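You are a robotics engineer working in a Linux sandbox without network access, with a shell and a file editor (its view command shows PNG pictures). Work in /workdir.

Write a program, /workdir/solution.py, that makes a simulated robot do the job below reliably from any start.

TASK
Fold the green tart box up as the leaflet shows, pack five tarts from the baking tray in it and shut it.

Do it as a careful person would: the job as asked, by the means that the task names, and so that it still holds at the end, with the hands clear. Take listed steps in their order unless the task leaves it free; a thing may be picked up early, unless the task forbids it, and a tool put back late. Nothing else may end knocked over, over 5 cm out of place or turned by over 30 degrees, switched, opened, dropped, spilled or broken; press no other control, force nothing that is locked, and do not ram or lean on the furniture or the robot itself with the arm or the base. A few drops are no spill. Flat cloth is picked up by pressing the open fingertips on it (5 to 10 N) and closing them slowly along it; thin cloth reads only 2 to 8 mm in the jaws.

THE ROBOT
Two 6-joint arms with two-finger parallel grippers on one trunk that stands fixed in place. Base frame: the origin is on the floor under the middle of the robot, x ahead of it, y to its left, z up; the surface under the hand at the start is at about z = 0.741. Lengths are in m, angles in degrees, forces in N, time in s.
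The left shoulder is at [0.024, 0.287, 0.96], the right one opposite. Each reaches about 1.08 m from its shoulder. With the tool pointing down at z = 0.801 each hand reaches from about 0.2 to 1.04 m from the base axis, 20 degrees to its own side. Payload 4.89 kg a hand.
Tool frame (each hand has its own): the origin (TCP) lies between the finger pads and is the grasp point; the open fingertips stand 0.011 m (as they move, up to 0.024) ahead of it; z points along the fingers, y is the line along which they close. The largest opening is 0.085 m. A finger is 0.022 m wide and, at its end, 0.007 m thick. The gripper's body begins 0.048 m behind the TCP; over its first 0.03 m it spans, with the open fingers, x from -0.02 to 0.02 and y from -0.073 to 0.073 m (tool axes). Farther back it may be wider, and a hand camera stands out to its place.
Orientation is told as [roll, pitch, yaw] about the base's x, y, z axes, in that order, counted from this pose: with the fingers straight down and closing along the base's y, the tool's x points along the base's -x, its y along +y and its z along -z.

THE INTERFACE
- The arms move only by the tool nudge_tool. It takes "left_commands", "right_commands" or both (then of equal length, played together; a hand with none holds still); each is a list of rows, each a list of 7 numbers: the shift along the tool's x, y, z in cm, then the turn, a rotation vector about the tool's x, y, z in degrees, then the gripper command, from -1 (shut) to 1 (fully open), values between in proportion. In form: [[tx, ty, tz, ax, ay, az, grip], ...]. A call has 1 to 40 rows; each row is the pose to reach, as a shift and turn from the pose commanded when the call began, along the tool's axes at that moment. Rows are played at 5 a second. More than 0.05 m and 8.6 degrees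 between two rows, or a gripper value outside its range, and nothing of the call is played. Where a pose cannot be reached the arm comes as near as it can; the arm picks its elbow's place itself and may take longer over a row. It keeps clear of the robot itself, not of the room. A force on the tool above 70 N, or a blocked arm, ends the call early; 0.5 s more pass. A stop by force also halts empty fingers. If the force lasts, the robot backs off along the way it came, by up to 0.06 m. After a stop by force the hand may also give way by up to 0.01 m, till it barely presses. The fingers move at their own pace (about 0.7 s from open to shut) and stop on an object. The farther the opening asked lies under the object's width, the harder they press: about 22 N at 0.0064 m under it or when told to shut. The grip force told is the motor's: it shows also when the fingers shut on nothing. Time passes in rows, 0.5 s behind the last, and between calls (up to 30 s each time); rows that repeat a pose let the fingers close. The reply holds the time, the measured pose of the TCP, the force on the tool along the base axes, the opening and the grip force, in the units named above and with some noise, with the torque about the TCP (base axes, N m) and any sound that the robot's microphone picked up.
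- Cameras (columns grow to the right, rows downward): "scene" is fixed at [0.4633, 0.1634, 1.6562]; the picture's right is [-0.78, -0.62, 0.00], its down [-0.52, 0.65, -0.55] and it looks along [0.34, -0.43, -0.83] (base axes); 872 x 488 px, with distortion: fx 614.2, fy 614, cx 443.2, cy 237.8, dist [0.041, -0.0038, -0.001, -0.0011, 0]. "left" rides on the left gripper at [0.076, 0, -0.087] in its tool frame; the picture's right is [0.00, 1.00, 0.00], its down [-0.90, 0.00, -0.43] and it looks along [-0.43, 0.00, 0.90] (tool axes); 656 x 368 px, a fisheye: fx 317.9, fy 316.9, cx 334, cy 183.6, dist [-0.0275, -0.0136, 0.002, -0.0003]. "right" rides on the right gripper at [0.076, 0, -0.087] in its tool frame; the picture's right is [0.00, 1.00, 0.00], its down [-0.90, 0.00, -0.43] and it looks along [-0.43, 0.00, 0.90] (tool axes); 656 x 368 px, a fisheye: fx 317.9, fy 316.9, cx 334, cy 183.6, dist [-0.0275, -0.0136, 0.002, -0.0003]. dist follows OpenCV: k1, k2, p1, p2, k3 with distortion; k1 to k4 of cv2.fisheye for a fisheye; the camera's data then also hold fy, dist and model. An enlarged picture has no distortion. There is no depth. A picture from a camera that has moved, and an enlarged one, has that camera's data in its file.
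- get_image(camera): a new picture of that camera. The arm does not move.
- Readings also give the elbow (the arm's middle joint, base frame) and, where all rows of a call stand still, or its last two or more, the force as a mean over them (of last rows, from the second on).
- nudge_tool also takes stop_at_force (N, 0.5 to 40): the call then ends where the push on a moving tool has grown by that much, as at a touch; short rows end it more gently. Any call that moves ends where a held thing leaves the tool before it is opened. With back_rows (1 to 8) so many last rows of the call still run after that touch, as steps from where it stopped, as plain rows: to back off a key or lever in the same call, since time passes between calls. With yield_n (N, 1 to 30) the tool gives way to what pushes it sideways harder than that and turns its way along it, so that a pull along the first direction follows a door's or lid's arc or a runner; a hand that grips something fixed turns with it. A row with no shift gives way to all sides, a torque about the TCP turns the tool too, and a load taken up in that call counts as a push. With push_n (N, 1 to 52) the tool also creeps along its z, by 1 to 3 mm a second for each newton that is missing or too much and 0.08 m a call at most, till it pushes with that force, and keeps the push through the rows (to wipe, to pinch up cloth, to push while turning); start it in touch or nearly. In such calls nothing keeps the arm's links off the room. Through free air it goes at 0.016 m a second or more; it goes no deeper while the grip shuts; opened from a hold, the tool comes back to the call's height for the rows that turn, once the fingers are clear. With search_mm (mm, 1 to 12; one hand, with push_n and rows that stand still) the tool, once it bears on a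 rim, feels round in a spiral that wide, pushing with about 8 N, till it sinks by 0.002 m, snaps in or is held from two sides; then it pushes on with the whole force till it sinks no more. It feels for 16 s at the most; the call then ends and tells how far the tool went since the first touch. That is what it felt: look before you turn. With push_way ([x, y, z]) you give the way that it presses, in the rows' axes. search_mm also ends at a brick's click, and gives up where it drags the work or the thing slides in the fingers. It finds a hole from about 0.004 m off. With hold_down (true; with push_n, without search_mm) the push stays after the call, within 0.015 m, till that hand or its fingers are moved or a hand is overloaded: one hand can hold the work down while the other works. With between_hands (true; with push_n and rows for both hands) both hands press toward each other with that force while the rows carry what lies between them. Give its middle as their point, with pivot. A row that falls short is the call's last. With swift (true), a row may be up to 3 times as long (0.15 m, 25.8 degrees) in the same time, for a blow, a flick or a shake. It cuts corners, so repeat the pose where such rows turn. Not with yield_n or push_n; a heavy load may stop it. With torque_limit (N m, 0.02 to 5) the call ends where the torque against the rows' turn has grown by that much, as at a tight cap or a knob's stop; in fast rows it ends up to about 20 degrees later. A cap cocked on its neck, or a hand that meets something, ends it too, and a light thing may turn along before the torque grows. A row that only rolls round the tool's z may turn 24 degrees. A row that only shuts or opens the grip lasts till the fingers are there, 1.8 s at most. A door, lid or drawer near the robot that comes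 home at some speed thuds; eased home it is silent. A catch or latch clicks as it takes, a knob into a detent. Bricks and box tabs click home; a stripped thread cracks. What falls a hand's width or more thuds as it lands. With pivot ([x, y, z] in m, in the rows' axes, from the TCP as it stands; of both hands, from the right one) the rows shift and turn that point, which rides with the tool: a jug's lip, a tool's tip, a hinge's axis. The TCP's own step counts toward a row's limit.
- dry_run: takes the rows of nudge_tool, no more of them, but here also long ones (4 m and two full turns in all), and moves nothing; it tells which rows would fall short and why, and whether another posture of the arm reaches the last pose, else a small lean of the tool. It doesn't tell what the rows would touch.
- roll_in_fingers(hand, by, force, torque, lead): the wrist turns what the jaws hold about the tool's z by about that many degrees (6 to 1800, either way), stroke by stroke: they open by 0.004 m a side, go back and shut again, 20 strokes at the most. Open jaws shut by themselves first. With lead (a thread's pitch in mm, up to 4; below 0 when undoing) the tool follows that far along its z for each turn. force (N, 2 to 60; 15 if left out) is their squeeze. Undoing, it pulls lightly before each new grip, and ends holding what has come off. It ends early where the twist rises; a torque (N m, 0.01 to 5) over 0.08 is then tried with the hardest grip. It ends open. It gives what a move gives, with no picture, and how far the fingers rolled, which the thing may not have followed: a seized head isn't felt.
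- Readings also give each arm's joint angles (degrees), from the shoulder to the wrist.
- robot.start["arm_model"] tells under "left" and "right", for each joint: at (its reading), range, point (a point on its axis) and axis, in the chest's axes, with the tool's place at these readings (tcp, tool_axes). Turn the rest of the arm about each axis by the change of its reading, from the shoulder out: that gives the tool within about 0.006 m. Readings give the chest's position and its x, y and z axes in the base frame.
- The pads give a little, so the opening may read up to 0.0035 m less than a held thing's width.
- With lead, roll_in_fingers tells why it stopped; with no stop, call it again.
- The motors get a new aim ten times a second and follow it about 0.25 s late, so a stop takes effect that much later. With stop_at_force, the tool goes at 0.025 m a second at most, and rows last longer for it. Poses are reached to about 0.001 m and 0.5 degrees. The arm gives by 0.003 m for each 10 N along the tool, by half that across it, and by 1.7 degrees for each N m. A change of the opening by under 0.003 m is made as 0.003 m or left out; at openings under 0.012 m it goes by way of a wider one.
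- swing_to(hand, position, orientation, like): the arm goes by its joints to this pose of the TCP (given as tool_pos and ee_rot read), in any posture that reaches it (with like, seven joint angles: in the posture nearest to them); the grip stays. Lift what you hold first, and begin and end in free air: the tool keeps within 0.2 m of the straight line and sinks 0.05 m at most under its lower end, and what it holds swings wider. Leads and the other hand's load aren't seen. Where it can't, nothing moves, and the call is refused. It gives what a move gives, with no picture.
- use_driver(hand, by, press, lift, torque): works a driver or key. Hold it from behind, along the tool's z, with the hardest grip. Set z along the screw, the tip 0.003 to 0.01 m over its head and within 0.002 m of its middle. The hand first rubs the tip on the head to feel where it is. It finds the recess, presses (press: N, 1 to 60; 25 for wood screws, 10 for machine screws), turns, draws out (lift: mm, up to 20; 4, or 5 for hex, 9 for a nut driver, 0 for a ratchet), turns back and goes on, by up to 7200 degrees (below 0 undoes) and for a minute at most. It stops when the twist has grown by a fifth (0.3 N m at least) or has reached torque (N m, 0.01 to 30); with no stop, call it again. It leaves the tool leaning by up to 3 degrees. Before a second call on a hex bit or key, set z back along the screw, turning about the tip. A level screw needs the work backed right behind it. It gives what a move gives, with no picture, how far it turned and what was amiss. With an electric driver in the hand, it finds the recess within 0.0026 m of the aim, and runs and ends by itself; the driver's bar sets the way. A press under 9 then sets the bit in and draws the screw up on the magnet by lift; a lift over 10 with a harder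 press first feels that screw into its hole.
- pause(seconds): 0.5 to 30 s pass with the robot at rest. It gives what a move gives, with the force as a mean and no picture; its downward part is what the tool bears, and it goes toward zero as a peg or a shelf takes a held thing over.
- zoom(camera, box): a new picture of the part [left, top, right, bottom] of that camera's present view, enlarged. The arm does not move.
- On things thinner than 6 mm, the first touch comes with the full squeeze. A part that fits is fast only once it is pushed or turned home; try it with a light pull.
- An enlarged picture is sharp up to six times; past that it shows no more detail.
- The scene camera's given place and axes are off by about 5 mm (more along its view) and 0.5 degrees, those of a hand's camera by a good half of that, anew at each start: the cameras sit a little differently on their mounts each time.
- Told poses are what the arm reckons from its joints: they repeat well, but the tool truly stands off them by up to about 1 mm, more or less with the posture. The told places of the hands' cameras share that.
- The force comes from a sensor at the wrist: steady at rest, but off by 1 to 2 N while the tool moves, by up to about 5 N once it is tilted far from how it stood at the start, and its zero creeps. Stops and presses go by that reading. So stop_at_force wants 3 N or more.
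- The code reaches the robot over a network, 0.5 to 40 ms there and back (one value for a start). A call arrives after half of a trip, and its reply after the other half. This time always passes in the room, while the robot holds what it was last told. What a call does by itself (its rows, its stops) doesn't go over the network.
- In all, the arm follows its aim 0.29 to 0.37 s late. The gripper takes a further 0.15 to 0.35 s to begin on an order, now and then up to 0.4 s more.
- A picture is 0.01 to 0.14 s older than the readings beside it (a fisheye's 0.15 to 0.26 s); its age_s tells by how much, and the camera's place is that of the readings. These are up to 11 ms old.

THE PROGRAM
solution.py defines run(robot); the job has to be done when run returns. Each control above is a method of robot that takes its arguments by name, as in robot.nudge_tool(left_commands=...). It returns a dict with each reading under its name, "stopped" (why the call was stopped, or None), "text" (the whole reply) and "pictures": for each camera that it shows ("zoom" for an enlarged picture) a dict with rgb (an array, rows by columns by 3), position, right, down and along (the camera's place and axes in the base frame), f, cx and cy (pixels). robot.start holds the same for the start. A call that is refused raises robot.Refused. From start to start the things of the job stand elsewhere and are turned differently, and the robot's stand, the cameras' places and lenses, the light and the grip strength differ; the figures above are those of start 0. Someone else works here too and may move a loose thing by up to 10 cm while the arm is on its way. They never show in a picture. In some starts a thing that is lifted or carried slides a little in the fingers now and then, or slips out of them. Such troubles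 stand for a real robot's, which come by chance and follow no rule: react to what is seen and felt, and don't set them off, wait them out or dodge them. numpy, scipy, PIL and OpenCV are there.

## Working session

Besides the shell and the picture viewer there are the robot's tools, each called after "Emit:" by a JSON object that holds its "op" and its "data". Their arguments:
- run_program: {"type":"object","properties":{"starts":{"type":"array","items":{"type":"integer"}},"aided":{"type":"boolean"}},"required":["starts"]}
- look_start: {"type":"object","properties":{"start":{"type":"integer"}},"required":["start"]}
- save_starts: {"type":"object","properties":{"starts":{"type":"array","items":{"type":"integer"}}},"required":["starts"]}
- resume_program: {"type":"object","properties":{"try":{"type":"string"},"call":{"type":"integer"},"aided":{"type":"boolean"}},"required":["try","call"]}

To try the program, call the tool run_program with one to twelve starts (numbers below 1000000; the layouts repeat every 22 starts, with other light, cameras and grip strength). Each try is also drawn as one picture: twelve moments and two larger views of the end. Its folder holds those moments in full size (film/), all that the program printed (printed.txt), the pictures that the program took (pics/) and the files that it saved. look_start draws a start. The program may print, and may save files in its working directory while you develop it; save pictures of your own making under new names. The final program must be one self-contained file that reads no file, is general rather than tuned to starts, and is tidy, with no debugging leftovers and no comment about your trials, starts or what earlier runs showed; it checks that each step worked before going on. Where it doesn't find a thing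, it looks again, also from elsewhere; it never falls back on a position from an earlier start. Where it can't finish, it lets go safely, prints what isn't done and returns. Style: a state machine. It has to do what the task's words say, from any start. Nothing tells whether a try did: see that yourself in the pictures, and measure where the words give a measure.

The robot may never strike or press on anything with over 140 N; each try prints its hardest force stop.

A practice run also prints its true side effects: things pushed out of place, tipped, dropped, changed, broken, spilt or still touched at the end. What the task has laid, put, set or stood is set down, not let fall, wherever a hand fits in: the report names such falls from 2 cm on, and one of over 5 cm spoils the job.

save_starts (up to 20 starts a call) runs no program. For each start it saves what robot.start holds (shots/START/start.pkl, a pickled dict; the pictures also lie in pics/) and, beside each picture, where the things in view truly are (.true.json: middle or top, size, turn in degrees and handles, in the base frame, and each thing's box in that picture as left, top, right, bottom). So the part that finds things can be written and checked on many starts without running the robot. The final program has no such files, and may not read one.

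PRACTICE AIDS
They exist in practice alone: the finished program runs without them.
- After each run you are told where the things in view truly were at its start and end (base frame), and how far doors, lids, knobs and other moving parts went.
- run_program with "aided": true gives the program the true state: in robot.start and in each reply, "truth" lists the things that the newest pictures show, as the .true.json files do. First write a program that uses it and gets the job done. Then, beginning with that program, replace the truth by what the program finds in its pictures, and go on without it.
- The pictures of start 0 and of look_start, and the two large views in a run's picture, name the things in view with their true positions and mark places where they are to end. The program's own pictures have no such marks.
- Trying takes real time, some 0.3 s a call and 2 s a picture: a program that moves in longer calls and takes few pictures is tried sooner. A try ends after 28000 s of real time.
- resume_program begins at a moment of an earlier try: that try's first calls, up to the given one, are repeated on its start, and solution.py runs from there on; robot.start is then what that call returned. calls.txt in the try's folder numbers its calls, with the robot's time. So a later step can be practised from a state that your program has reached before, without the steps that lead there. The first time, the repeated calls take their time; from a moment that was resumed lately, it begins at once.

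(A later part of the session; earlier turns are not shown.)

```bash
cd /workdir && cat src/3_vision.py
```

```text
# ---------------------------------------------------------------- seeing

TART_RADIUS, TART_HEIGHT = 25.0, 18.0
TRAY_FLOOR = 4.0
MOUNT_ERROR = {LEFT: (3.0, 0.3), RIGHT: (3.0, 0.3), SCENE: (7.0, 0.5)}


def sample(image, pixels, order=1):
    """An image's values at some pixels; zero outside it."""
    return map_coordinates(image, [pixels[..., 1], pixels[..., 0]], order=order)


class View:
    """One picture, sorted by colour, and the camera that took it."""

    def __init__(self, camera, picture, mount):
        self.camera, self.picture, self.mount = camera, picture, mount
        self.position = 1000 * np.array(picture['position'])
        self.axes = np.stack([picture['right'], picture['down'], picture['along']], axis=1)
        rgb = cv2.GaussianBlur(np.asarray(picture['rgb'], np.float32), (0, 0), 0.7)
        red, green, blue = cv2.split(rgb)
        self.green = green - np.maximum(red, blue)
        self.warmth = (red - blue) / (red + blue + 20)
        self.shade = np.log(green + blue + 20)
        card = self.green > 0.14 * green + 3
        backdrop = ~card & (rgb.max(axis=2) > 62)
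        usual = np.median(np.append(self.warmth[self.warmth > 0.2], 0.3))
        wood = (self.warmth > 0.68 * usual) & (self.green < 0)
        self.card, self.backdrop, self.wood = np.float32([card, backdrop, wood])

    def project(self, points):
        local = (points - self.position) @ self.axes - self.mount[:3]
        local = local @ Rotation.from_rotvec(self.mount[3:], degrees=True).as_matrix()
        x, y, z = np.moveaxis(local, -1, 0)
        lens, k = self.picture, self.picture.get('dist', np.zeros(5))
        if lens.get('model') == 'fisheye':
            radius = np.hypot(x, y) + 1e-9
            angle = np.minimum(np.arctan2(radius, z), 1.7)
            scale = angle * np.polyval([k[3], k[2], k[1], k[0], 1], angle ** 2) / radius
            u, v = x * scale, y * scale
        else:
            x, y = np.clip([x, y] / np.maximum(z, 1), -1.5, 1.5)
            square = x * x + y * y
            scale = np.polyval([k[4], k[1], k[0], 1], square)
            u = x * scale + 2 * k[2] * x * y + k[3] * (square + 2 * x * x)
            v = y * scale + 2 * k[3] * x * y + k[2] * (square + 2 * y * y)
        return np.stack([lens['f'] * u + lens['cx'],
                         lens.get('fy', lens['f']) * v + lens['cy']], axis=-1)

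    def clear_of_fingers(self, pixels):
        """Whether pixels of a hand's camera lie above where its fingers can show."""
        return pixels[..., 1] < self.picture['cy'] + 32

    def faces(self, box):
        """The rims of the panels' faces that are turned to the camera, and what they cover.

        Only the faces are green; the card's cut edges are brown.
        """
        mask, rims = np.zeros(self.card.shape, np.uint8), []
        for rim, normal in box.panels():
            side = np.sign(normal @ (self.position - rim[0]))
            rims.append(self.project(rim + side * CARD / 2 * normal))
            cv2.fillPoly(mask, [np.int32(16 * rims[-1])], 1, shift=4)
        return rims, mask

    def cover(self, box):
        """How many of the box's pixels show card, and how many wood (which tarts pass for)."""
        mask = cv2.erode(self.faces(box)[1], np.ones((5, 5)))
        card = (mask * self.card).sum()
        inside = box.world(0.85 * RIMS['base'] + TART_HEIGHT * Z)
        cv2.fillPoly(mask, [np.int32(self.project(inside))], 0)
        return card, (mask * self.wood).sum()

    def outline(self, box):
        """The rim points that bound the box in this view: index, pixel, outward normal."""
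        rims, mask = self.faces(box)
        pixels = np.vstack(rims)
        along = np.vstack([np.roll(rim, -1, axis=0) - np.roll(rim, 1, axis=0) for rim in rims])
        normal = along[:, ::-1] * (1, -1) / (np.linalg.norm(along, axis=1)[:, None] + 1e-9)
        ahead, behind = (sum(sample(mask, pixels + way * far * normal, 0) for far in (2, 4, 6))
                         for way in (1, -1))
        normal[ahead > behind] *= -1
        inside = np.all((pixels > 7) & (pixels < np.array(mask.shape[::-1]) - 8), axis=1)
        index = np.flatnonzero(inside & ((ahead == 0) != (behind == 0)))
        return index, pixels[index], normal[index]

    def edges(self, box, reach):
        """Where the card's edge shows near the outline: index, normal, offset along it."""
        index, pixels, normal = self.outline(box)
        steps = np.arange(-reach - 3, reach + 3.1, 0.5)
        line = pixels[:, None] + steps[:, None] * normal[:, None]
        green, steps = sample(self.green, line), steps[6:-6]
        drop = np.maximum(green[:, 4:-8] - green[:, 8:-4], 0)
        valid = sample(self.card, line[:, :-12], 0) * sample(self.backdrop, line[:, 12:], 0)
        merit = drop * valid * (1 - 0.5 * np.abs(steps) / reach)
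        weight = drop ** 2 * (np.abs(steps - steps[merit.argmax(axis=1)][:, None]) <= 1.5) + 1e-9
        offset = weight @ steps / weight.sum(axis=1)
        found = merit.max(axis=1) > 6
        return index[found], normal[found], offset[found]


def is_there(box, views):
    """Whether card shows where the box is thought to be, and hardly any bare table."""
    card, wood = np.sum([view.cover(box) for view in views], axis=0)
    return card > 5000 and wood < 0.04 * card


def search(box, views, reach, swing, step):
    """The shift and turn of the box, on a grid, that covers most card and least table."""
    spots = box.local(np.vstack([rim.mean(axis=0) + share * (rim[first::10] - rim.mean(axis=0))
                                 for rim, _ in box.panels()
                                 for first, share in ((0, 0.85), (5, 0.5))]))
    shifts = np.array([(x, y, 0) for x in np.arange(-reach[0], reach[0] + 1, step)
                       for y in np.arange(-reach[1], reach[1] + 1, step)])
    best = []
    for yaw in box.yaw + np.arange(-swing, swing + 1, step / 2):
        points = Frame(box.origin, yaw).world(spots) + shifts[:, None]
        score = sum(sample(view.card - view.wood, view.project(points), 0).sum(axis=1)
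                    for view in views)
        best.append((score.max(), yaw, score.argmax()))
    _, yaw, index = max(best)
    return box.placed(Frame(box.origin + shifts[index], yaw))


def fit(box, views, spread, calibrate=False, reaches=(16, 10, 6, 4, 3)):
    """Fit the values named in spread (with how far each may be off) to the card's edges.

    With calibrate, how the cameras sit on their mounts is fitted too.
    """
    names = list(spread)
    mounts = {view.camera: view.mount for view in views} if calibrate else {}
    knobs = [(camera, i) for camera in mounts for i in range(6)]
    sigma = np.array([*spread.values(), *(MOUNT_ERROR[camera][i // 3] for camera, i in knobs)])
    total = np.array([0.0] * len(names) + [mounts[camera][i] for camera, i in knobs])
    for reach in reaches:
        points = box.rim()
        varied = [box.having({name: box[name] + 0.1}).rim() for name in names]
        slopes, offsets = [], []
        for view in views:
            index, normal, offset = view.edges(box, reach)
            moved = [view.project(other[index]) for other in varied]
            for camera, i in knobs:
                mounts[camera][i] += 0.1
                moved.append(view.project(points[index]))
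                mounts[camera][i] -= 0.1
            slopes.append(np.sum((moved - view.project(points[index])) * normal, axis=2).T / 0.1)
            offsets.append(offset)
        slopes, offsets = np.vstack(slopes), np.concatenate(offsets)
        change = np.zeros(len(sigma))
        for _ in range(5):
            weight = 1 / (1 + ((offsets - slopes @ change) / (reach / 3)) ** 2) ** 2
            change = np.linalg.solve(slopes.T * weight @ slopes + np.diag(sigma ** -2.0),
                                     slopes.T * weight @ offsets - total / sigma ** 2)
        total += change
        box = box.having({name: box[name] + step for name, step in zip(names, change)})
        for (camera, i), step in zip(knobs, change[len(names):]):
            mounts[camera][i] += step
    return box


def scan(box, views, name, angles):
    """The box with a panel at whichever of some angles agrees best with the pictures."""
    def merit(angle):
        trial = box.having({name: angle})
        cover = sum((view.faces(trial)[1] * (view.card - view.backdrop)).sum() for view in views)
        return cover - 2 * abs(angle - box[name])

    return box.having({name: max(angles, key=merit)})


def find_table_edge(views, box):
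    """A frame on the table's near edge beside the box, its X pointing off the table."""
    along, across = np.arange(-400, 401, 8), np.arange(40, 340)
    grid = across[:, None, None] * X + along[:, None] * Y
    best = []
    for yaw in np.arange(168, 192.1, 0.5):
        frame = Frame(box.origin, yaw)
        score = 0
        for view in views:
            pixels = view.project(frame.world(grid))
            warmth, clear = sample(view.warmth, pixels), sample(view.backdrop, pixels, 0)
            score += ((warmth[:-8] - warmth[8:]) * clear[:-8] * clear[8:]).sum(axis=1)
        best.append((score.max(), yaw, across[score.argmax() + 4]))
    score, yaw, distance = max(best)
    if score < 8:
        raise Setback("the table's edge is not seen")
    return Frame(box.origin, yaw).beside(x=distance)


def find_clutter(view, frame, box):
    """Points of the table in front of the box, in a frame, that the tray or the like covers."""
    grid = np.arange(-200, 90, 2)[:, None, None] * X + np.arange(-480, -90, 2)[:, None] * Y
    pixels = view.project(frame.world(grid))
    beside_box = 1 - cv2.dilate(view.faces(box)[1], np.ones((9, 9)))
    grey = sample(view.backdrop * (1 - view.wood) * beside_box, pixels, 0)
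    grey = cv2.morphologyEx(np.uint8(grey * view.clear_of_fingers(pixels)),
                            cv2.MORPH_OPEN, np.ones((4, 4)))
    _, patches, stats, _ = cv2.connectedComponentsWithStats(grey)
    return grid[(grey > 0) & (stats[patches, cv2.CC_STAT_AREA] > 120)]


def smeared(image, radius):
    disc = cv2.getStructuringElement(cv2.MORPH_ELLIPSE, (2 * radius + 1,) * 2)
    return cv2.filter2D(image, -1, disc / disc.sum())


def around(image, radius):
    """For each pixel, the image's values on a circle round it."""
    return np.array([np.roll(image, (round(radius * cos(a)), round(radius * sin(a))), (0, 1))
                     for a in range(0, 360, 20)])


def find_tarts(view, middle, reach):
    """The tarts within reach of a point on the table: brown discs with almond flakes on them.

    On the bare table only the flakes tell a tart from the wood, and only from near by.
    """
    shifts = np.arange(-reach - 30, reach + 31, 1.0)
    grid = middle + shifts[:, None, None] * X + shifts[:, None] * Y
    pixels = view.project(grid + (TRAY_FLOOR + TART_HEIGHT) * Z)
    brown = sample(view.wood * view.backdrop, pixels, 0)
    warmth = cv2.GaussianBlur(sample(view.warmth, pixels), (0, 0), 1.2)
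    lit = around(sample(view.card + view.backdrop, pixels, 0), 29)
    roundness = np.clip((around(warmth, 20) - around(warmth, 27)) * lit / 0.15, 0, 1).mean(axis=0)
    shade = cv2.GaussianBlur(sample(view.shade, pixels), (0, 0), 1.5)
    xx, yy, xy = (cv2.Sobel(shade, -1, *order) / 4 for order in ((2, 0), (0, 2), (1, 1)))
    specks = np.clip(np.sqrt(np.maximum(xx * yy - xy * xy, 0)) - 0.008, 0, 0.025)
    flakes = np.sort(around(smeared(specks * (smeared(brown, 5) > 0.9), 7), 7), axis=0)[3]
    score = (roundness + np.minimum(300 * flakes, 0.62)) * (smeared(brown, 19) > 0.92)
    score[np.linalg.norm(grid - middle, axis=2) > reach] = 0
    rim = np.clip(around(warmth, 22) - around(warmth, 26), 0, 0.2).mean(axis=0)
    points, tarts = grid.reshape(-1, 3), []
    while score.max() > 0.7:
        apart = np.linalg.norm(grid - points[score.argmax()], axis=2)
        tarts.append(points[np.argmax(rim * (apart < 14))])
        score[apart < 1.6 * TART_RADIUS] = 0
    return tarts
```

```bash
cd /workdir && cat src/4_job.py
```

```text
# ---------------------------------------------------------------- the job

INSET = 100.0                    # the middle of the base is kept this far from the table's edge
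LEFTMOST = -160.0                # and no farther left than this, for the right arm's reach
LEFT_MOUNT = np.array([60.0, 420.0, 960.0])
UPRIGHT = tool(-Z, X)            # fingers down, camera toward the robot
ACROSS = tool(-Z, Y)             # fingers down, camera toward the lid
FROM_FRONT = leaning(40, Y, -Y)
FROM_BACK = leaning(35, -Y, Y)


class Bench:
    """What is known of the table and the box, and the moves that all steps share."""

    def __init__(self, robot):
        self.robot, self.hands = robot, Hands(robot)
        self.mounts = {camera: np.zeros(6) for camera in MOUNT_ERROR}
        self.box = self.edge = None
        self.seen = {}

    def view(self, camera):
        picture = self.robot.get_image(camera=camera)['pictures'][camera]
        self.seen[camera] = View(camera, picture, self.mounts[camera])
        return self.seen[camera]

    def expect(self, angles):
        self.box = self.box.having(angles)

    def look(self, doubts=(), cameras=(LEFT, RIGHT)):
        """Find the box anew; the panels in doubt may stand at any angle. Returns its shift."""
        views = [self.view(camera) for camera in cameras]
        for lost in (False, True):
            box = search(self.box, views, (140, 140), 45, 10) if lost else self.box
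            box = fit(box, views, self.slack(box))
            for name in doubts:
                box = scan(box, views, name, range(-40 if name.endswith(' ear') else 0, 121, 4))
            box = fit(box, views, self.slack(box), reaches=(5, 3))
            if is_there(box, views):
                corners = [(0, -HALF_Y, 0), (0, HALF_Y, 0)]
                shift = np.linalg.norm(box.world(corners) - self.box.world(corners), axis=1).max()
                self.box = box
                return shift
        raise Setback('the box is not seen')

    @staticmethod
    def slack(box):
        """How far each value may be off. Flat panels stay flat; folded ears don't show."""
        loose = [name for name in PANELS
                 if box[name] and not (name.endswith(' ear') and box[name] > 45)]
        return {'x': 10, 'y': 10, 'yaw': 4, **dict.fromkeys(loose, 4)}

    def require(self, name, low, high):
        if not low <= self.box[name] <= high:
            raise Setback(f'the {name} stands at {self.box[name]:.0f} degrees')

    def lane(self):
        """The frame that the box would have if it stood square to the table's edge."""
        return self.edge.beside(-INSET, self.edge.local(self.box.origin)[1])

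    def park(self):
        """Bring both hands up, to where their cameras see the box and the table before it."""
        lane, ways = self.lane(), {}
        for hand, x, y, tilt in ((LEFT, -10, -220, 0), (RIGHT, -50, 170, 14)):
            goal = lane.pose((x, y, 290), leaning(tilt, X, X), OPEN)
            aim = self.hands.aim[hand]
            ways[hand] = [shifted(aim, max(goal.at[2] - 110 - aim.at[2], 0) * Z), goal]
        self.hands.travel(**ways)

    def confirm(self, cameras=(LEFT, RIGHT)):
        if self.look(cameras=cameras) > 20:
            raise Setback('the box has moved')

    def review(self, doubts=()):
        self.park()
        self.look(doubts)

    def hover(self, hand, point, axes, opening=0.0):
        """Bring a hand near its work, and see that the box is still where it was."""
        self.hands.travel(**{hand: [self.box.pose(point, axes, opening)]})
        self.confirm()

    def hold(self, hand, x, y, axes, opening, force):
        """Hold the base down with one hand."""
        self.hover(hand, (x, y, 100), axes, opening)
        self.bear_down(hand, x, y, axes, opening, force)

    def bear_down(self, hand, x, y, axes, opening, force):
        if not self.hands.touch(hand, self.box.pose((x, y, 18), axes, opening), 12, 5):
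            self.hands.touch(hand, self.box.pose((x, y, 0), axes, opening), 5, 3)
        if self.box.local(self.hands.tip(hand))[2] > 25:
            raise Setback('something is in the way over the base')
        self.hands.press(hand, force)
        self.confirm()

    def workplace(self):
        """Where the box should stand: square to the table's edge, and clear of the tray."""
        lane = self.lane()
        x, y, _ = find_clutter(self.seen[LEFT], lane, self.box).T
        middle, corners = (240, 180) if self.box['front wall'] < 30 else (135, 120)
        clear = y + np.where(np.abs(x) < 105, middle, corners)
        return lane.beside(y=clear.max(initial=lane.origin[1] - LEFTMOST))

    def square_up(self):
        """Bring the box to its workplace unless it stands there. Needs a look from the park."""
        for _ in range(6):
            goal = self.workplace()
            x, y, _ = goal.local(self.box.origin)
            if abs(x) < 9 and -10 < y < 22 and abs(wrapped(self.box.yaw - goal.yaw)) < 4:
                return
            if self.box['near side'] > 60:
                self.carry(goal)
            else:
                self.drag(goal)
            self.review()
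        raise Setback('the box does not come to its workplace')

    def drag(self, goal):
        """Slide the blank under two fingertips. It only turns while it slides: hence a detour."""
        spot = (0, HALF_Y + WALL / 2, CARD)
        self.hover(RIGHT, spot + 90 * Z, ACROSS, OPEN)
        self.hands.move(RIGHT, [self.box.pose(spot + 12 * Z, ACROSS, OPEN)] * 2)
        self.hands.touch(RIGHT, self.box.pose(spot - 5 * Z, ACROSS, OPEN), 5, 3)
        start, end = self.hands.aim[RIGHT], goal.pose(spot, ACROSS, OPEN)
        end.at[2] = start.at[2]
        swing = wrapped(goal.yaw - self.box.yaw)
        detour = Pose((start.at + end.at) / 2 + min(2.5 * abs(swing), 80) * goal.axes[:, 1],
                      turn(Z, swing / 2) @ start.axes, OPEN)
        self.hands.press(RIGHT, 14, [start] * 6 + [detour, end], keep=False, step=10, swing=3)
        self.hands.withdraw(RIGHT, 30)
        self.box = self.box.placed(goal)

    def take_side(self):
        """Take the near side between the right hand's fingers. Returns where, and how."""
        axes = turn(Y, 90 - min(self.box['near side'] + 5, 90)) @ leaning(20, -Y, Y)
        opening = 24 if self.box['inner wall'] > 60 else 50
        self.hover(RIGHT, (HALF_X + 8, 20, 100), axes, opening)
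        spot = np.array([HALF_X, 20, 20]) - 20 * axes[0, 2] * X
        self.hands.move(RIGHT, [self.box.pose(spot - 45 * axes[:, 2], axes, opening)] * 2)
        if self.hands.touch(RIGHT, self.box.pose(spot, axes, opening), 8, 5):
            raise Setback('the fingers do not get round the near side')
        self.clasp(RIGHT, 1, 6)
        return spot, axes

    def clasp(self, hand, thinnest, thickest):
        self.hands.set_opening(hand, 0)
        if not thinnest < self.hands.pose(hand).opening < thickest:
            raise Setback(f'the {hand} hand has not got the card')

    def firmly(self, hand, poses, **options):
        """Move a hand that holds something."""
        if self.hands.move(hand, poses, **options) == 'slip':
            raise Setback(f'the {hand} hand lost its hold')

    def carry(self, goal):
        spot, axes = self.take_side()
        self.firmly(RIGHT, [goal.pose(spot, axes)] * 2, step=10, swing=3)
        self.box = self.box.placed(goal)
        self.hands.set_opening(RIGHT, 36)
        self.hands.withdraw(RIGHT, 60)

    def let_go(self):
        """Open what holds card, and draw both hands back along their fingers."""
        for hand in (LEFT, RIGHT):
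            self.hands.sync(hand)
            pose = self.hands.pose(hand)
            if 1 < pose.opening < 55:
                self.hands.set_opening(hand, pose.opening + 14)
            self.hands.withdraw(hand, 70, -pose.axes[:, 2])
```

```bash
cd /workdir && cat src/5_steps.py
```

```text
SLOTS = ((-34, 47), (34, 47), (0, 3), (-34, -41), (34, -41))    # for the tarts, in packing order
TART_GRIP = 46.8                 # the opening that holds a tart with 1 to 2 N
TART_LEAN, TART_TIP = 28, 15.5   # the fingers' lean, and their tips' height, at a tart
DEEP, SHALLOW = 156.0, 182.0     # from the lid's hinge to fingertips that hold lid or flap


class Job(Bench):
    """The state machine. Each state ends with the hands parked and a look at its result."""

    # The states in their order, each with the panels that it may leave at any angle if it fails.
    STATES = {
        'survey': [],
        'raise_sides': ['near side', 'far side'],
        'fold_back_ears': ['near back ear', 'far back ear'],
        'fold_front_ears': ['near front ear', 'far front ear'],
        'raise_front_wall': ['front wall'],
        'roll_front_wall': ['front wall', 'wall top'],
        'raise_back_wall': ['back wall', 'lid'],
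        'fold_wings': ['back wall', 'near wing', 'far wing'],
        'fold_flap': ['back wall', 'flap'],
        'pack_tarts': [],
        'shut_lid': ['back wall', 'lid'],
    }
    TRIES = 4

    def __init__(self, robot):
        super().__init__(robot)
        self.to_do = list(self.STATES)
        self.setbacks = Counter()

    def run(self):
        shaken = False
        while self.to_do and self.setbacks[self.to_do[0]] < self.TRIES:
            state = self.to_do[0]
            try:
                if shaken:
                    self.recover(state)
                self.enter(state)
                self.to_do.pop(0)
                shaken = False
            except (Setback, self.robot.Refused) as trouble:
                print(f'{state}: {trouble}')
                self.setbacks[state] += 1
                shaken = True
        if self.to_do:
            self.let_go()
            print('Not done:', ', '.join(self.to_do).replace('_', ' '))
        else:
            print('Done: the box is folded, holds five tarts and is shut.')

    def enter(self, state):
        getattr(self, state)()

    def recover(self, state):
        self.let_go()
        if self.edge:
            self.review(self.STATES[state])

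    # -- finding things

    def survey(self):
        """Find the blank and the table, and learn how the cameras sit on their mounts."""
        hands, spread = self.hands, {'x': 30, 'y': 30, 'yaw': 10}
        views = [self.view(camera) for camera in (LEFT, RIGHT, SCENE)]
        box = search(Box({'x': 780, 'y': -150, 'z': 741, 'yaw': 180}), views, (200, 400), 90, 20)
        middle = box.world((0, 80, 0))[1]
        views = []
        for camera in (-Y, Y):
            hands.travel(**{hand: [Pose(np.array([x, middle + y, 1020]), tool(-Z, way), OPEN)
                                   for way in (-X, camera)]
                            for hand, x, y in ((LEFT, 680, 370), (RIGHT, 700, -30))})
            views += [self.view(LEFT), self.view(RIGHT)]
        views.append(self.view(SCENE))
        box = fit(search(box, views, (140, 140), 45, 10), views, {**spread, 'z': 10}, True)
        if not all(is_there(box, pair) for pair in (views[:2], views[2:])):
            raise Setback('the blank is not seen')
        hands.travel(right=[box.pose((0, 40, 230), UPRIGHT)])
        views.append(self.view(RIGHT))
        hands.travel(right=[box.pose((0, 40, 25), UPRIGHT)])
        if not hands.touch(RIGHT, box.pose((0, 40, -12), UPRIGHT)):
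            raise Setback('the blank is not felt')
        box = box.having({'z': hands.tip(RIGHT)[2] - CARD})
        hands.withdraw(RIGHT, 30)
        self.box = fit(box, views, spread, True, (6, 4, 3, 3))
        self.edge = find_table_edge(views[:4], self.box)
        self.review()

    # -- leaflet step 2: the sides

    def raise_sides(self):
        for name, sx in SIDES.items():
            if self.box[f'{name} side'] < 70:
                self.square_up()
                self.hold(LEFT, -30 * sx, -40, FROM_FRONT, 50, 35)
                self.raise_side(f'{name} side', sx)
                self.hands.withdraw(LEFT, 70)
                self.expect({f'{name} side': 88, f'{name} front ear': -30, f'{name} back ear': -30})
                self.review([f'{name} side'])
                self.require(f'{name} side', 70, 105)

    def raise_side(self, name, sx):
        """Fold a side well past upright, so that it springs back to upright.

        The near side juts out over the table's edge, where a leaning finger gets under it.
        """
        box, hands = self.box, self.hands
        crease = Crease(box, (sx * HALF_X, -10, CARD / 2), sx * X, Z, WALL, 70)
        lean, lowest = (35, -np.inf) if sx > 0 else (0, self.pry_up(crease))

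        def under(angle, radius):
            axes = leaning(np.interp(angle, (0, 70), (lean, 0)), -crease.outward, Y)
            point = np.maximum(crease.back(angle, radius), (-np.inf, -np.inf, lowest + 14))
            return box.pose(point, axes, contact=(0, -sx * FINGER, -14))

        if lean:
            hands.travel(right=[shifted(under(0, WALL + 20), 90 * Z), under(0, WALL + 20)])
        hands.move(RIGHT, [under(angle, np.interp(angle, (15, 60), (WALL - 4, WALL - 1)))
                           for angle in range(0, 91, 5)], step=8)
        fold = [crease.push(angle, 37, ACROSS) for angle in range(66, 163, 6)]
        hands.move(RIGHT, fold[4:] + fold[-1:] * 27)
        hands.move(RIGHT, fold[::-2] + [shifted(fold[0], 80 * Z)])

    def pry_up(self, crease):
        """Lift the edge of a side off the table by a fingertip's friction, till it stays ajar.

        Returns the height at which the fingertip just clears the table.
        """
        box, hands = self.box, self.hands
        corner = (0, -crease.outward[0] * PAD, 0)

        def at(out, height):
            return box.pose(crease.spot * (1, 1, 0) + out * crease.outward + height * Z,
                            ACROSS, contact=corner)

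        for depth in (0, 0.8, -0.6, 0.4):
            hands.travel(right=[at(WALL + 5, 80), at(WALL + 5, 80), at(WALL + 5, 6)])
            hands.touch(RIGHT, at(WALL + 5, -4), 3, 1)
            table = min(box.local(hands.tip(RIGHT))[2], 0.8) - depth
            hands.move(RIGHT, [at(WALL + 4, table + 0.3)] * 2)
            hands.touch(RIGHT, at(WALL - 9, table), 4, 1)
            felt = (box.local(hands.tip(RIGHT, corner)) - crease.spot) @ crease.outward - WALL
            felt = np.clip(felt, -2.5, 1)

            def on_edge(angle, overlap):
                point = crease.back(angle, WALL - overlap) - crease.spot
                return at(point @ crease.outward + felt, point[2] + table + 1)

            hands.move(RIGHT, [on_edge(-1, 3.5), on_edge(-1, 4.5)]
                       + [on_edge(angle, min(6.5, 4.5 + angle / 5)) for angle in range(3, 46, 5)])
            if np.linalg.norm(hands.force(RIGHT)) > 4:
                hands.move(RIGHT, [on_edge(*stage) for stage in
                                   ((30, 5), (22, 1), (18, -5), (15, -12), (2, -12))], step=8)
                return table + 0.7
        raise Setback('the fingertip slips off the edge of the side')

    # -- leaflet step 3: the ears

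    def fold_back_ears(self):
        self.square_up()
        self.hold(LEFT, 0, -60, FROM_FRONT, 50, 20)
        self.fold_ears('back', 1, RIGHT, ACROSS, LEFT)

    def fold_front_ears(self):
        self.square_up()
        self.hold(RIGHT, 0, 45, FROM_BACK, 0, 20)
        self.fold_ears('front', -1, LEFT, leaning(28, Y - X, X - Y), RIGHT)

    def fold_ears(self, end, sy, hand, axes, holder):
        names = {side: f'{side} {end} ear' for side in ('far', 'near')}
        for side, name in names.items():
            if self.box[name] < 60:
                self.fold_ear(side, sy, hand, axes)
                self.expect({name: 80})
        self.hands.withdraw(holder, 70)
        self.review(names.values())
        for name in names.values():
            self.require(name, 60, 125)

    def fold_ear(self, side, sy, hand, axes):
        sx, angle = SIDES[side], self.box[f'{side} side']
        wall = Crease(self.box, (sx * HALF_X, sy * EAR_Y, CARD / 2), sx * X, Z, WALL, 0)
        crease = Crease(self.box, wall.spot + 24 * wall.along(angle), sy * Y,
                        wall.along(angle + 90), EAR, 25)
        fold = [crease.push(angle, 40, axes) for angle in np.linspace(-55, 155, 29)]
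        self.hands.travel(**{hand: [shifted(fold[0], 80 * Z)] * 2 + [fold[0]]})
        self.hands.move(hand, fold + fold[-1:] * 4)
        self.hands.move(hand, fold[:15:-2] + [shifted(fold[16], 80 * Z)])

    # -- leaflet step 4: the front wall

    def raise_front_wall(self):
        """Tip the box up by its near side, put a finger under the wall's end and fold it up."""
        hands, axes = self.hands, leaning(40, Y, Y)
        self.square_up()
        spot, grip = self.take_side()
        wedge = [self.box.pose((45, y, z), axes, contact=(-HALF_WIDTH, 0, 0))
                 for y, z in ((-250, 120), (-250, 50), (-212, 5), (-203, 2))]
        hands.travel(left=wedge[:2])
        self.firmly(RIGHT, [self.box.pose(spot + (-4, 0, 40), grip)], step=10)
        hands.move(LEFT, wedge[2:], step=12)
        self.firmly(RIGHT, [self.box.pose(spot + (0, 0, 8), grip)], step=10)
        hands.set_opening(RIGHT, 50)
        hands.withdraw(RIGHT, 70)
        hands.travel(right=[self.box.pose((0, 30, 85), FROM_BACK, 40)])
        self.expect({'front wall': 8, 'wall top': 3, 'inner wall': 3})
        self.bear_down(RIGHT, 0, 30, FROM_BACK, 40, 25)
        crease = Crease(self.box, (45, -HALF_Y, CARD / 2), -Y, Z, WALL, 70)

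        def under(angle, radius):
            return self.box.pose(crease.back(angle, radius), axes, contact=(HALF_WIDTH, 0, 0))

        fold = ((22, 97), (35, 94), (50, 90), (60, 80), (70, 52), (80, 42)) + ((90, 40),) * 10
        hands.move(LEFT, [under(*stage) for stage in fold], step=8)
        hands.move(LEFT, [under(60, 60), under(30, 80), under(28, 145)], step=20)
        self.expect({'front wall': 42})
        hands.withdraw(RIGHT, 70)
        self.review(['front wall'])
        self.require('front wall', 30, 95)

    # -- leaflet steps 5 and 6: the wall top and the inner wall

    def roll_front_wall(self):
        """Roll the wall over the ears, push its tabs into their slots and press them home."""
        hands = self.hands
        self.square_up()
        self.hold(RIGHT, 0, 30, FROM_BACK, 40, 45)
        self.straighten_sides()

        def finger(y, z, tilt, face):
            axes = turn(Y, 20) @ leaning(tilt, Y, -Y)
            return self.box.pose((0, y, z), axes, contact=(-face * HALF_WIDTH, -PAD, 0))

        hands.travel(left=[finger(-200, 125, 15, 1), finger(-200, 80, 15, 1)])
        path = [finger(y, z, 15, 1) for y, z in
                ((-185, 52), (-150, 62), (-125, 75), (-105, 85), (-95, 90))]
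        top = Crease(self.box, (0, -HALF_Y, WALL + CARD / 2), Z, Y, WALL, 70)
        path += [finger(*top.back(angle, 44)[1:], 15 - angle / 6, 1) for angle in range(10, 91, 10)]
        inner = Crease(self.box, top.spot + 6.8 * Y, Y, -Z, WALL, 70)
        path += [finger(*inner.back(angle, radius)[1:], -angle / 20, -1) for angle, radius in
                 ((0, 22), (15, 28), (30, 33), (45, 35), (60, 35), (70, 35))]
        hands.move(LEFT, path, step=5)
        # The wall's edge scrapes over the base, and would jam unless the finger keeps rising.
        hands.move(LEFT, [finger(-69, 15, -8, -1), finger(-71, 8, -8, -1)], step=3)
        hands.move(LEFT, [finger(-78, 8, -8, -1), finger(-108, 26, -8, -1)], step=1.5,
                   stop_at_force=38)
        hands.move(LEFT, [finger(y, z, 0, -1) for y, z in ((-68, 20), (-52, 50), (-56, 110))],
                   step=10)
        self.expect({'front wall': 90, 'wall top': 80, 'inner wall': 100})
        hands.travel(left=[finger(-80, 120, 0, 0)])
        self.look(doubts=['front wall'])
        self.require('front wall', 80, 100)
        hands.travel(left=[finger(-EAR_Y, 65, 0, 0)])
        hands.touch(LEFT, finger(-EAR_Y, 45, 0, 0), 5)
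        for force in (15, 28, 42):
            hands.press(LEFT, force, [hands.aim[LEFT]] * 12)
            if hands.clicks >= 2:
                break
        hands.withdraw(LEFT, 50)
        hands.withdraw(RIGHT, 70)
        self.expect({'near front ear': 90, 'far front ear': 90})
        self.review(['front wall'])
        self.require('front wall', 80, 100)

    def straighten_sides(self):
        """Push both sides upright, so that the ears' tops lie under the wall top's crease."""
        axes = tool((-0.3, 0.5, -1), -Y)
        for sx in (-1, 1):
            above, beside, against = (self.box.pose((sx * x - 3, -50, z), axes)
                                      for x, z in ((118, 115), (118, 35), (92, 35)))
            self.hands.travel(left=[above, above, beside])
            self.hands.move(LEFT, [against] * 4 + [beside, above], step=8)

    # -- leaflet steps 7 and 8: the back wall, the wings and the flap

    def lid_grip(self, wall, lid, flap=0.0, depth=DEEP, pitch=0.0):
        """The right hand's pose on the lid's end, its fingertips depth from the lid's hinge."""
        def way(angle):
            return cos(angle) * Y + sin(angle) * Z

        end = (0, HALF_Y, CARD / 2) + WALL * way(wall) + LID * way(wall + lid)
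        along = way(wall + lid + flap)
        return self.pitched(pitch, end + (depth - LID) * along, tool(-along, X))

    def pitched(self, pitch, point, axes):
        """A pose on the box while that is tipped up on its front edge."""
        pivot, tip = (0, -HALF_Y - CARD / 2, 0), turn(X, pitch)
        return self.box.pose(pivot + tip @ np.subtract(point, pivot), tip @ axes)

    def take_lid(self, depth):
        """Take the lid's end, which stands in the air, between the right hand's fingers."""
        def round_end(depth):
            angles = (self.box[name] for name in ('back wall', 'lid', 'flap'))
            return opened(self.lid_grip(*angles, depth), 60)

        self.hands.travel(right=[shifted(round_end(275), 40 * Z), round_end(265)])
        self.confirm()
        if self.hands.touch(RIGHT, round_end(depth), 8, 5):
            raise Setback("the fingers do not get round the lid's end")
        self.clasp(RIGHT, 1, 6)

    def take_flat_lid(self):
        """Tip the box up by its front wall, so that the right hand gets round the lid's end."""
        hands, axes = self.hands, leaning(20, -X, X)

        def wall_grip(pitch):
            return self.pitched(pitch, (0, -EAR_Y, 24), axes)

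        self.hover(LEFT, (20, -EAR_Y, 100), axes, 40)
        if hands.touch(LEFT, opened(wall_grip(0), 40), 8, 5):
            raise Setback('the fingers do not get round the front wall')
        self.clasp(LEFT, 6, 14)
        hands.travel(right=[opened(self.lid_grip(0, 0, depth=265, pitch=30), 70)])
        self.firmly(LEFT, [wall_grip(pitch) for pitch in range(0, 31, 3)])
        if hands.touch(RIGHT, opened(self.lid_grip(0, 0, pitch=30), 70), 8, 5):
            raise Setback("the fingers do not get round the lid's end")
        self.clasp(RIGHT, 1, 6)
        lowered = range(0, 31, 3)
        if hands.play({LEFT: [wall_grip(30 - angle) for angle in lowered],
                       RIGHT: [self.lid_grip(0.3 * angle, 0.8 * angle, pitch=30 - angle)
                               for angle in lowered]}):
            raise Setback('the box slipped out of the fingers')
        self.expect({'back wall': 10, 'lid': 23})
        hands.set_opening(LEFT, 40)
        hands.withdraw(LEFT, 80)

    def leave_lid(self):
        self.hands.set_opening(RIGHT, 60)
        self.hands.withdraw(RIGHT, 90, -self.hands.aim[RIGHT].axes[:, 2])
        self.expect({'back wall': 37, 'lid': 8})

    def raise_back_wall(self):
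        """Swing the lid up while pulling on it, so that the back wall's crease does the folding."""
        hands = self.hands
        self.square_up()
        if self.box['back wall'] + self.box['lid'] < 20:
            self.take_flat_lid()
        else:
            self.take_lid(DEEP)
        self.hold(LEFT, 0, 50, leaning(35, Y, X), 0, 30)
        for start, end, rest in ((33, 50, 4), (50, 70, 4), (70, 90, 4), (90, 105, 20)):
            swing = [self.lid_grip(angle - 20, 20) for angle in np.linspace(start, end, 8)]
            self.firmly(RIGHT, swing + swing[-1:] * rest,
                        push_n=10, push_way=[0, 0, -1], hold_down=True)
        self.firmly(RIGHT, [self.lid_grip(80, 18), self.lid_grip(68, 14)])
        hands.sync(RIGHT)
        self.firmly(RIGHT, [self.lid_grip(wall, 10) for wall in (60, 50, 40, 36)])
        hands.withdraw(LEFT, 120, unit(Z - 0.5 * Y))
        self.leave_lid()
        self.review(['back wall'])
        self.require('back wall', 20, 80)

    def fold_wings(self):
        """With the lid held upright, turn each wing toward the left hand, which folds it."""
        self.square_up()
        self.take_lid(DEEP)
        home, lid_y = self.box, HALF_Y + WALL * cos(70)
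        raising = ((36, 10), (45, 13), (57, 16), (70, 20))
        turning = ((0, 0, 0), (-30, 35, 10), (-90, 20, 50), (-90, -20, 78))

        def swing(places):
            for x, y, yaw in places:
                self.box = self.box.placed(home.beside(x, lid_y + y, yaw).beside(y=-lid_y))
                self.firmly(RIGHT, [self.lid_grip(70, 20)], step=20, swing=5)

        self.firmly(RIGHT, [self.lid_grip(*stage) for stage in raising[1:]], step=20)
        if self.box['near wing'] < 86:
            self.fold_wing('near', self.box.beside(y=lid_y))
        if self.box['far wing'] < 86:
            swing(turning[1:])
            self.fold_wing('far', self.box.beside(y=lid_y))
            self.hands.travel(left=[home.pose((60, -260, 260), UPRIGHT)])
            swing(turning[-2::-1])
        self.firmly(RIGHT, [self.lid_grip(*stage) for stage in raising[::-1]], step=20)
        self.leave_lid()
        self.review(self.STATES['fold_wings'])
        for side in SIDES:
            self.require(f'{side} wing', 86, 115)

    def fold_wing(self, side, lid):
        sx = SIDES[side]
        crease = Crease(lid, (sx * LID_HALF, 0, 166), sx * X, -Y, WING, 70)

        def push(angle, back=0):
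            heading = np.interp(angle, (0, 160), (20, 55))
            pose = crease.push(angle, 30, tool((-sx * cos(heading), sin(heading), -0.6), -Z))
            return shifted(pose, -back * pose.axes[:, 2])

        self.hands.travel(left=[push(-20, 80), push(-20)])
        self.hands.move(LEFT, [push(angle) for angle in np.linspace(-10, 90, 12)])
        self.hands.move(LEFT, [push(angle) for angle in np.linspace(98, 174, 12)] + [push(174)] * 26)
        self.hands.move(LEFT, [push(angle) for angle in np.linspace(174, 75, 10)] + [push(75, 80)])
        self.hands.travel(left=[push(120, 200)])
        self.expect({f'{side} wing': 94})

    def fold_flap(self):
        """Take the flap alone and bend it. It is left short of square: its spring against the
        inner wall is what keeps the lid shut."""
        self.square_up()
        self.take_lid(SHALLOW)
        most = 115 + 10 * (self.box['flap'] > 35)
        bend = ((30, 12, 12), (15, 20, 30), (5, 25, 60), (0, 25, 90)) + ((0, 25, most),) * 3
        ease = ((0, 25, 90), (10, 20, 60), (32, 10, 56))
        for stages in (bend, ease):
            self.firmly(RIGHT, [self.lid_grip(*stage, SHALLOW) for stage in stages], step=20)
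        self.leave_lid()
        self.expect({'flap': 58})
        self.review(self.STATES['fold_flap'])
        self.require('flap', 45, 85)

    # -- packing

    def pack_tarts(self):
        for _ in range(12):
            self.square_up()
            inside = find_tarts(self.seen[RIGHT], self.box.origin, 90)
            free = [slot for slot in SLOTS if not any(self.fills(tart, slot) for tart in inside)]
            if not free:
                return
            self.pack_tart(self.seek_tart(inside), *free[0])
            self.review()
        raise Setback('the tarts do not stay in the fingers')

    def fills(self, tart, slot):
        return np.linalg.norm(self.box.local(tart)[:2] - slot) < 11

    def unpacked(self, tarts):
        """Those of some tarts that are not in their slots yet, the nearest to the box first."""
        loose = [tart for tart in tarts if self.edge.local(tart)[0] < -15
                 and not any(self.fills(tart, slot) for slot in SLOTS)]
        return sorted(loose, key=lambda tart: np.linalg.norm(tart - self.box.origin))

    @staticmethod
    def over_tart(tart, height, opening):
        heading = turn(Z, max(bearing(tart - LEFT_MOUNT) - 25, -90)) @ X
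        return tip_pose(tart + height * Z, leaning(TART_LEAN, heading, heading), opening)

    def seek_tart(self, inside):
        """Bring the left hand over the next tart, looking at one likely spot after another."""
        middle = self.box.world((-120, -300, 0))
        spots = self.unpacked(inside + find_tarts(self.seen[LEFT], middle, 280))
        spots += [self.box.world((x, y, 0)) for x in (-60, -200) for y in (-180, -320, -460)]
        while spots:
            spot = spots.pop(0)
            self.hands.travel(left=[self.over_tart(spot, 100, OPEN)])
            near = self.unpacked(find_tarts(self.view(LEFT), spot, 150))
            for tart in near:
                if np.linalg.norm(tart - spot) < 25:
                    return tart
            spots[:0] = near[:1]
        raise Setback('no more tarts are seen')

    def pack_tart(self, tart, x, y):
        hands = self.hands
        hands.travel(left=[self.over_tart(tart, 48, 61)])
        still = find_tarts(self.view(LEFT), tart, 12)
        if not still or hands.touch(LEFT, self.over_tart(still[0], TART_TIP, 61), 4, 3):
            return hands.withdraw(LEFT, 60)
        grip = self.over_tart(still[0], TART_TIP, TART_GRIP)
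        hands.move(LEFT, [self.over_tart(still[0], TART_TIP, 53)] * 3 + [grip] * 4)
        hands.move(LEFT, [shifted(grip, 30 * Z)] * 2, step=8)
        try:
            self.confirm([RIGHT])
        except Setback:
            self.set_down(grip)
            raise
        # At the sides the hand leans inward, or its knuckle would come down on the wall.
        axes = turn(Y, -8 * np.sign(x)) @ leaning(TART_LEAN, Y, Y)
        height = TART_TIP + CARD - TRAY_FLOOR + 1.5 * (x != 0)
        before, above, place = (self.box.pose((x, spot, height + z), axes, TART_GRIP)
                                for spot, z in ((-130, 60), (y, 60), (y, 0)))
        if np.linalg.norm(tart - self.box.origin) < 190:
            before = shifted(grip, 60 * Z)
        if self.carry_tart([before, above]) and self.carry_tart([shifted(place, 26 * Z)]):
            self.set_down(place)

    def carry_tart(self, poses):
        """Carry the tart along some poses; tell whether it is still in the fingers."""
        while find_tarts(self.view(LEFT), self.hands.tip(LEFT) - TART_TIP * Z, 15):
            if not self.hands.move(LEFT, poses, step=12, swing=5):
                return True
        return False

    def set_down(self, place):
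        hands = self.hands
        hands.touch(LEFT, place, 4, 3)
        hands.move(LEFT, [tip_pose(hands.tip(LEFT), place.axes, 56)] * 4)
        hands.withdraw(LEFT, 60)

    # -- leaflet step 9: the lid

    def shut_lid(self):
        """Stand the back wall up, roll the finger over its top and so bring the lid down.

        The left hand keeps the box from sliding, and then tucks the flap in behind the front wall.
        """
        hands = self.hands
        self.square_up()

        def behind(y, z, tilt, contact=(0, 0, 0)):
            return self.box.pose((0, y, z), leaning(tilt, Y, X), contact=contact)

        def rolled(tilt, back=0):
            return behind(HALF_Y + back, 53, tilt, (0, FINGER, -14))

        def front(y, z):
            return self.box.pose((0, y, z), FROM_FRONT, contact=(-HALF_WIDTH, 0, 0))

        hands.travel(right=[behind(250, 330, 0), behind(340, 200, -50)])
        self.hover(LEFT, (0, -110, 110), FROM_FRONT)
        hands.travel(left=[front(-105, 45), front(-94, 38)], right=[behind(320, 40, -50)])
        wall = Crease(self.box, (0, HALF_Y, CARD / 2), Y, Z, WALL, 70)
        lift = [behind(*wall.back(angle, 40)[1:], np.interp(angle, (15, 92), (-50, -25)), (0, PAD, 0))
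                for angle in np.linspace(25, 94, 13)]
        hands.move(RIGHT, [behind(220, 50, -50), behind(140, 12, -50), lift[0]], step=15)
        hands.move(RIGHT, lift + lift[-1:] * 15)
        hands.move(RIGHT, [rolled(tilt) for tilt in range(-10, 34, 4)] + [rolled(34)] * 10)
        hands.move(LEFT, [front(-115, 38), front(-115, 102)], step=20)
        hands.move(LEFT, [front(-95, 102), front(-85, 98), front(-78, 94)] + [front(-74, 92)] * 8,
                   step=4)
        shares = np.linspace(0, 1, 14)
        hands.play({LEFT: [front(-74 - 7 * share, 92 - 30 * share) for share in shares],
                    RIGHT: [rolled(34 + 15 * share) for share in shares]})
        hands.move(LEFT, [front(-110, 69), front(-200, 120)], step=20)
        hands.move(RIGHT, [rolled(57)] * 3, swing=1.5, stop_at_force=20)
        hands.wait(6)
        hands.move(RIGHT, [rolled(45, 0.5), rolled(30, 0.5), rolled(10, 16)], swing=3)
        hands.withdraw(RIGHT, 100)
        self.expect({'back wall': 90, 'lid': 90, 'flap': 90, 'near wing': 90, 'far wing': 90})
        self.review(['lid'])
        self.require('lid', 85, 100)


def run(robot):
    Job(robot).run()
```

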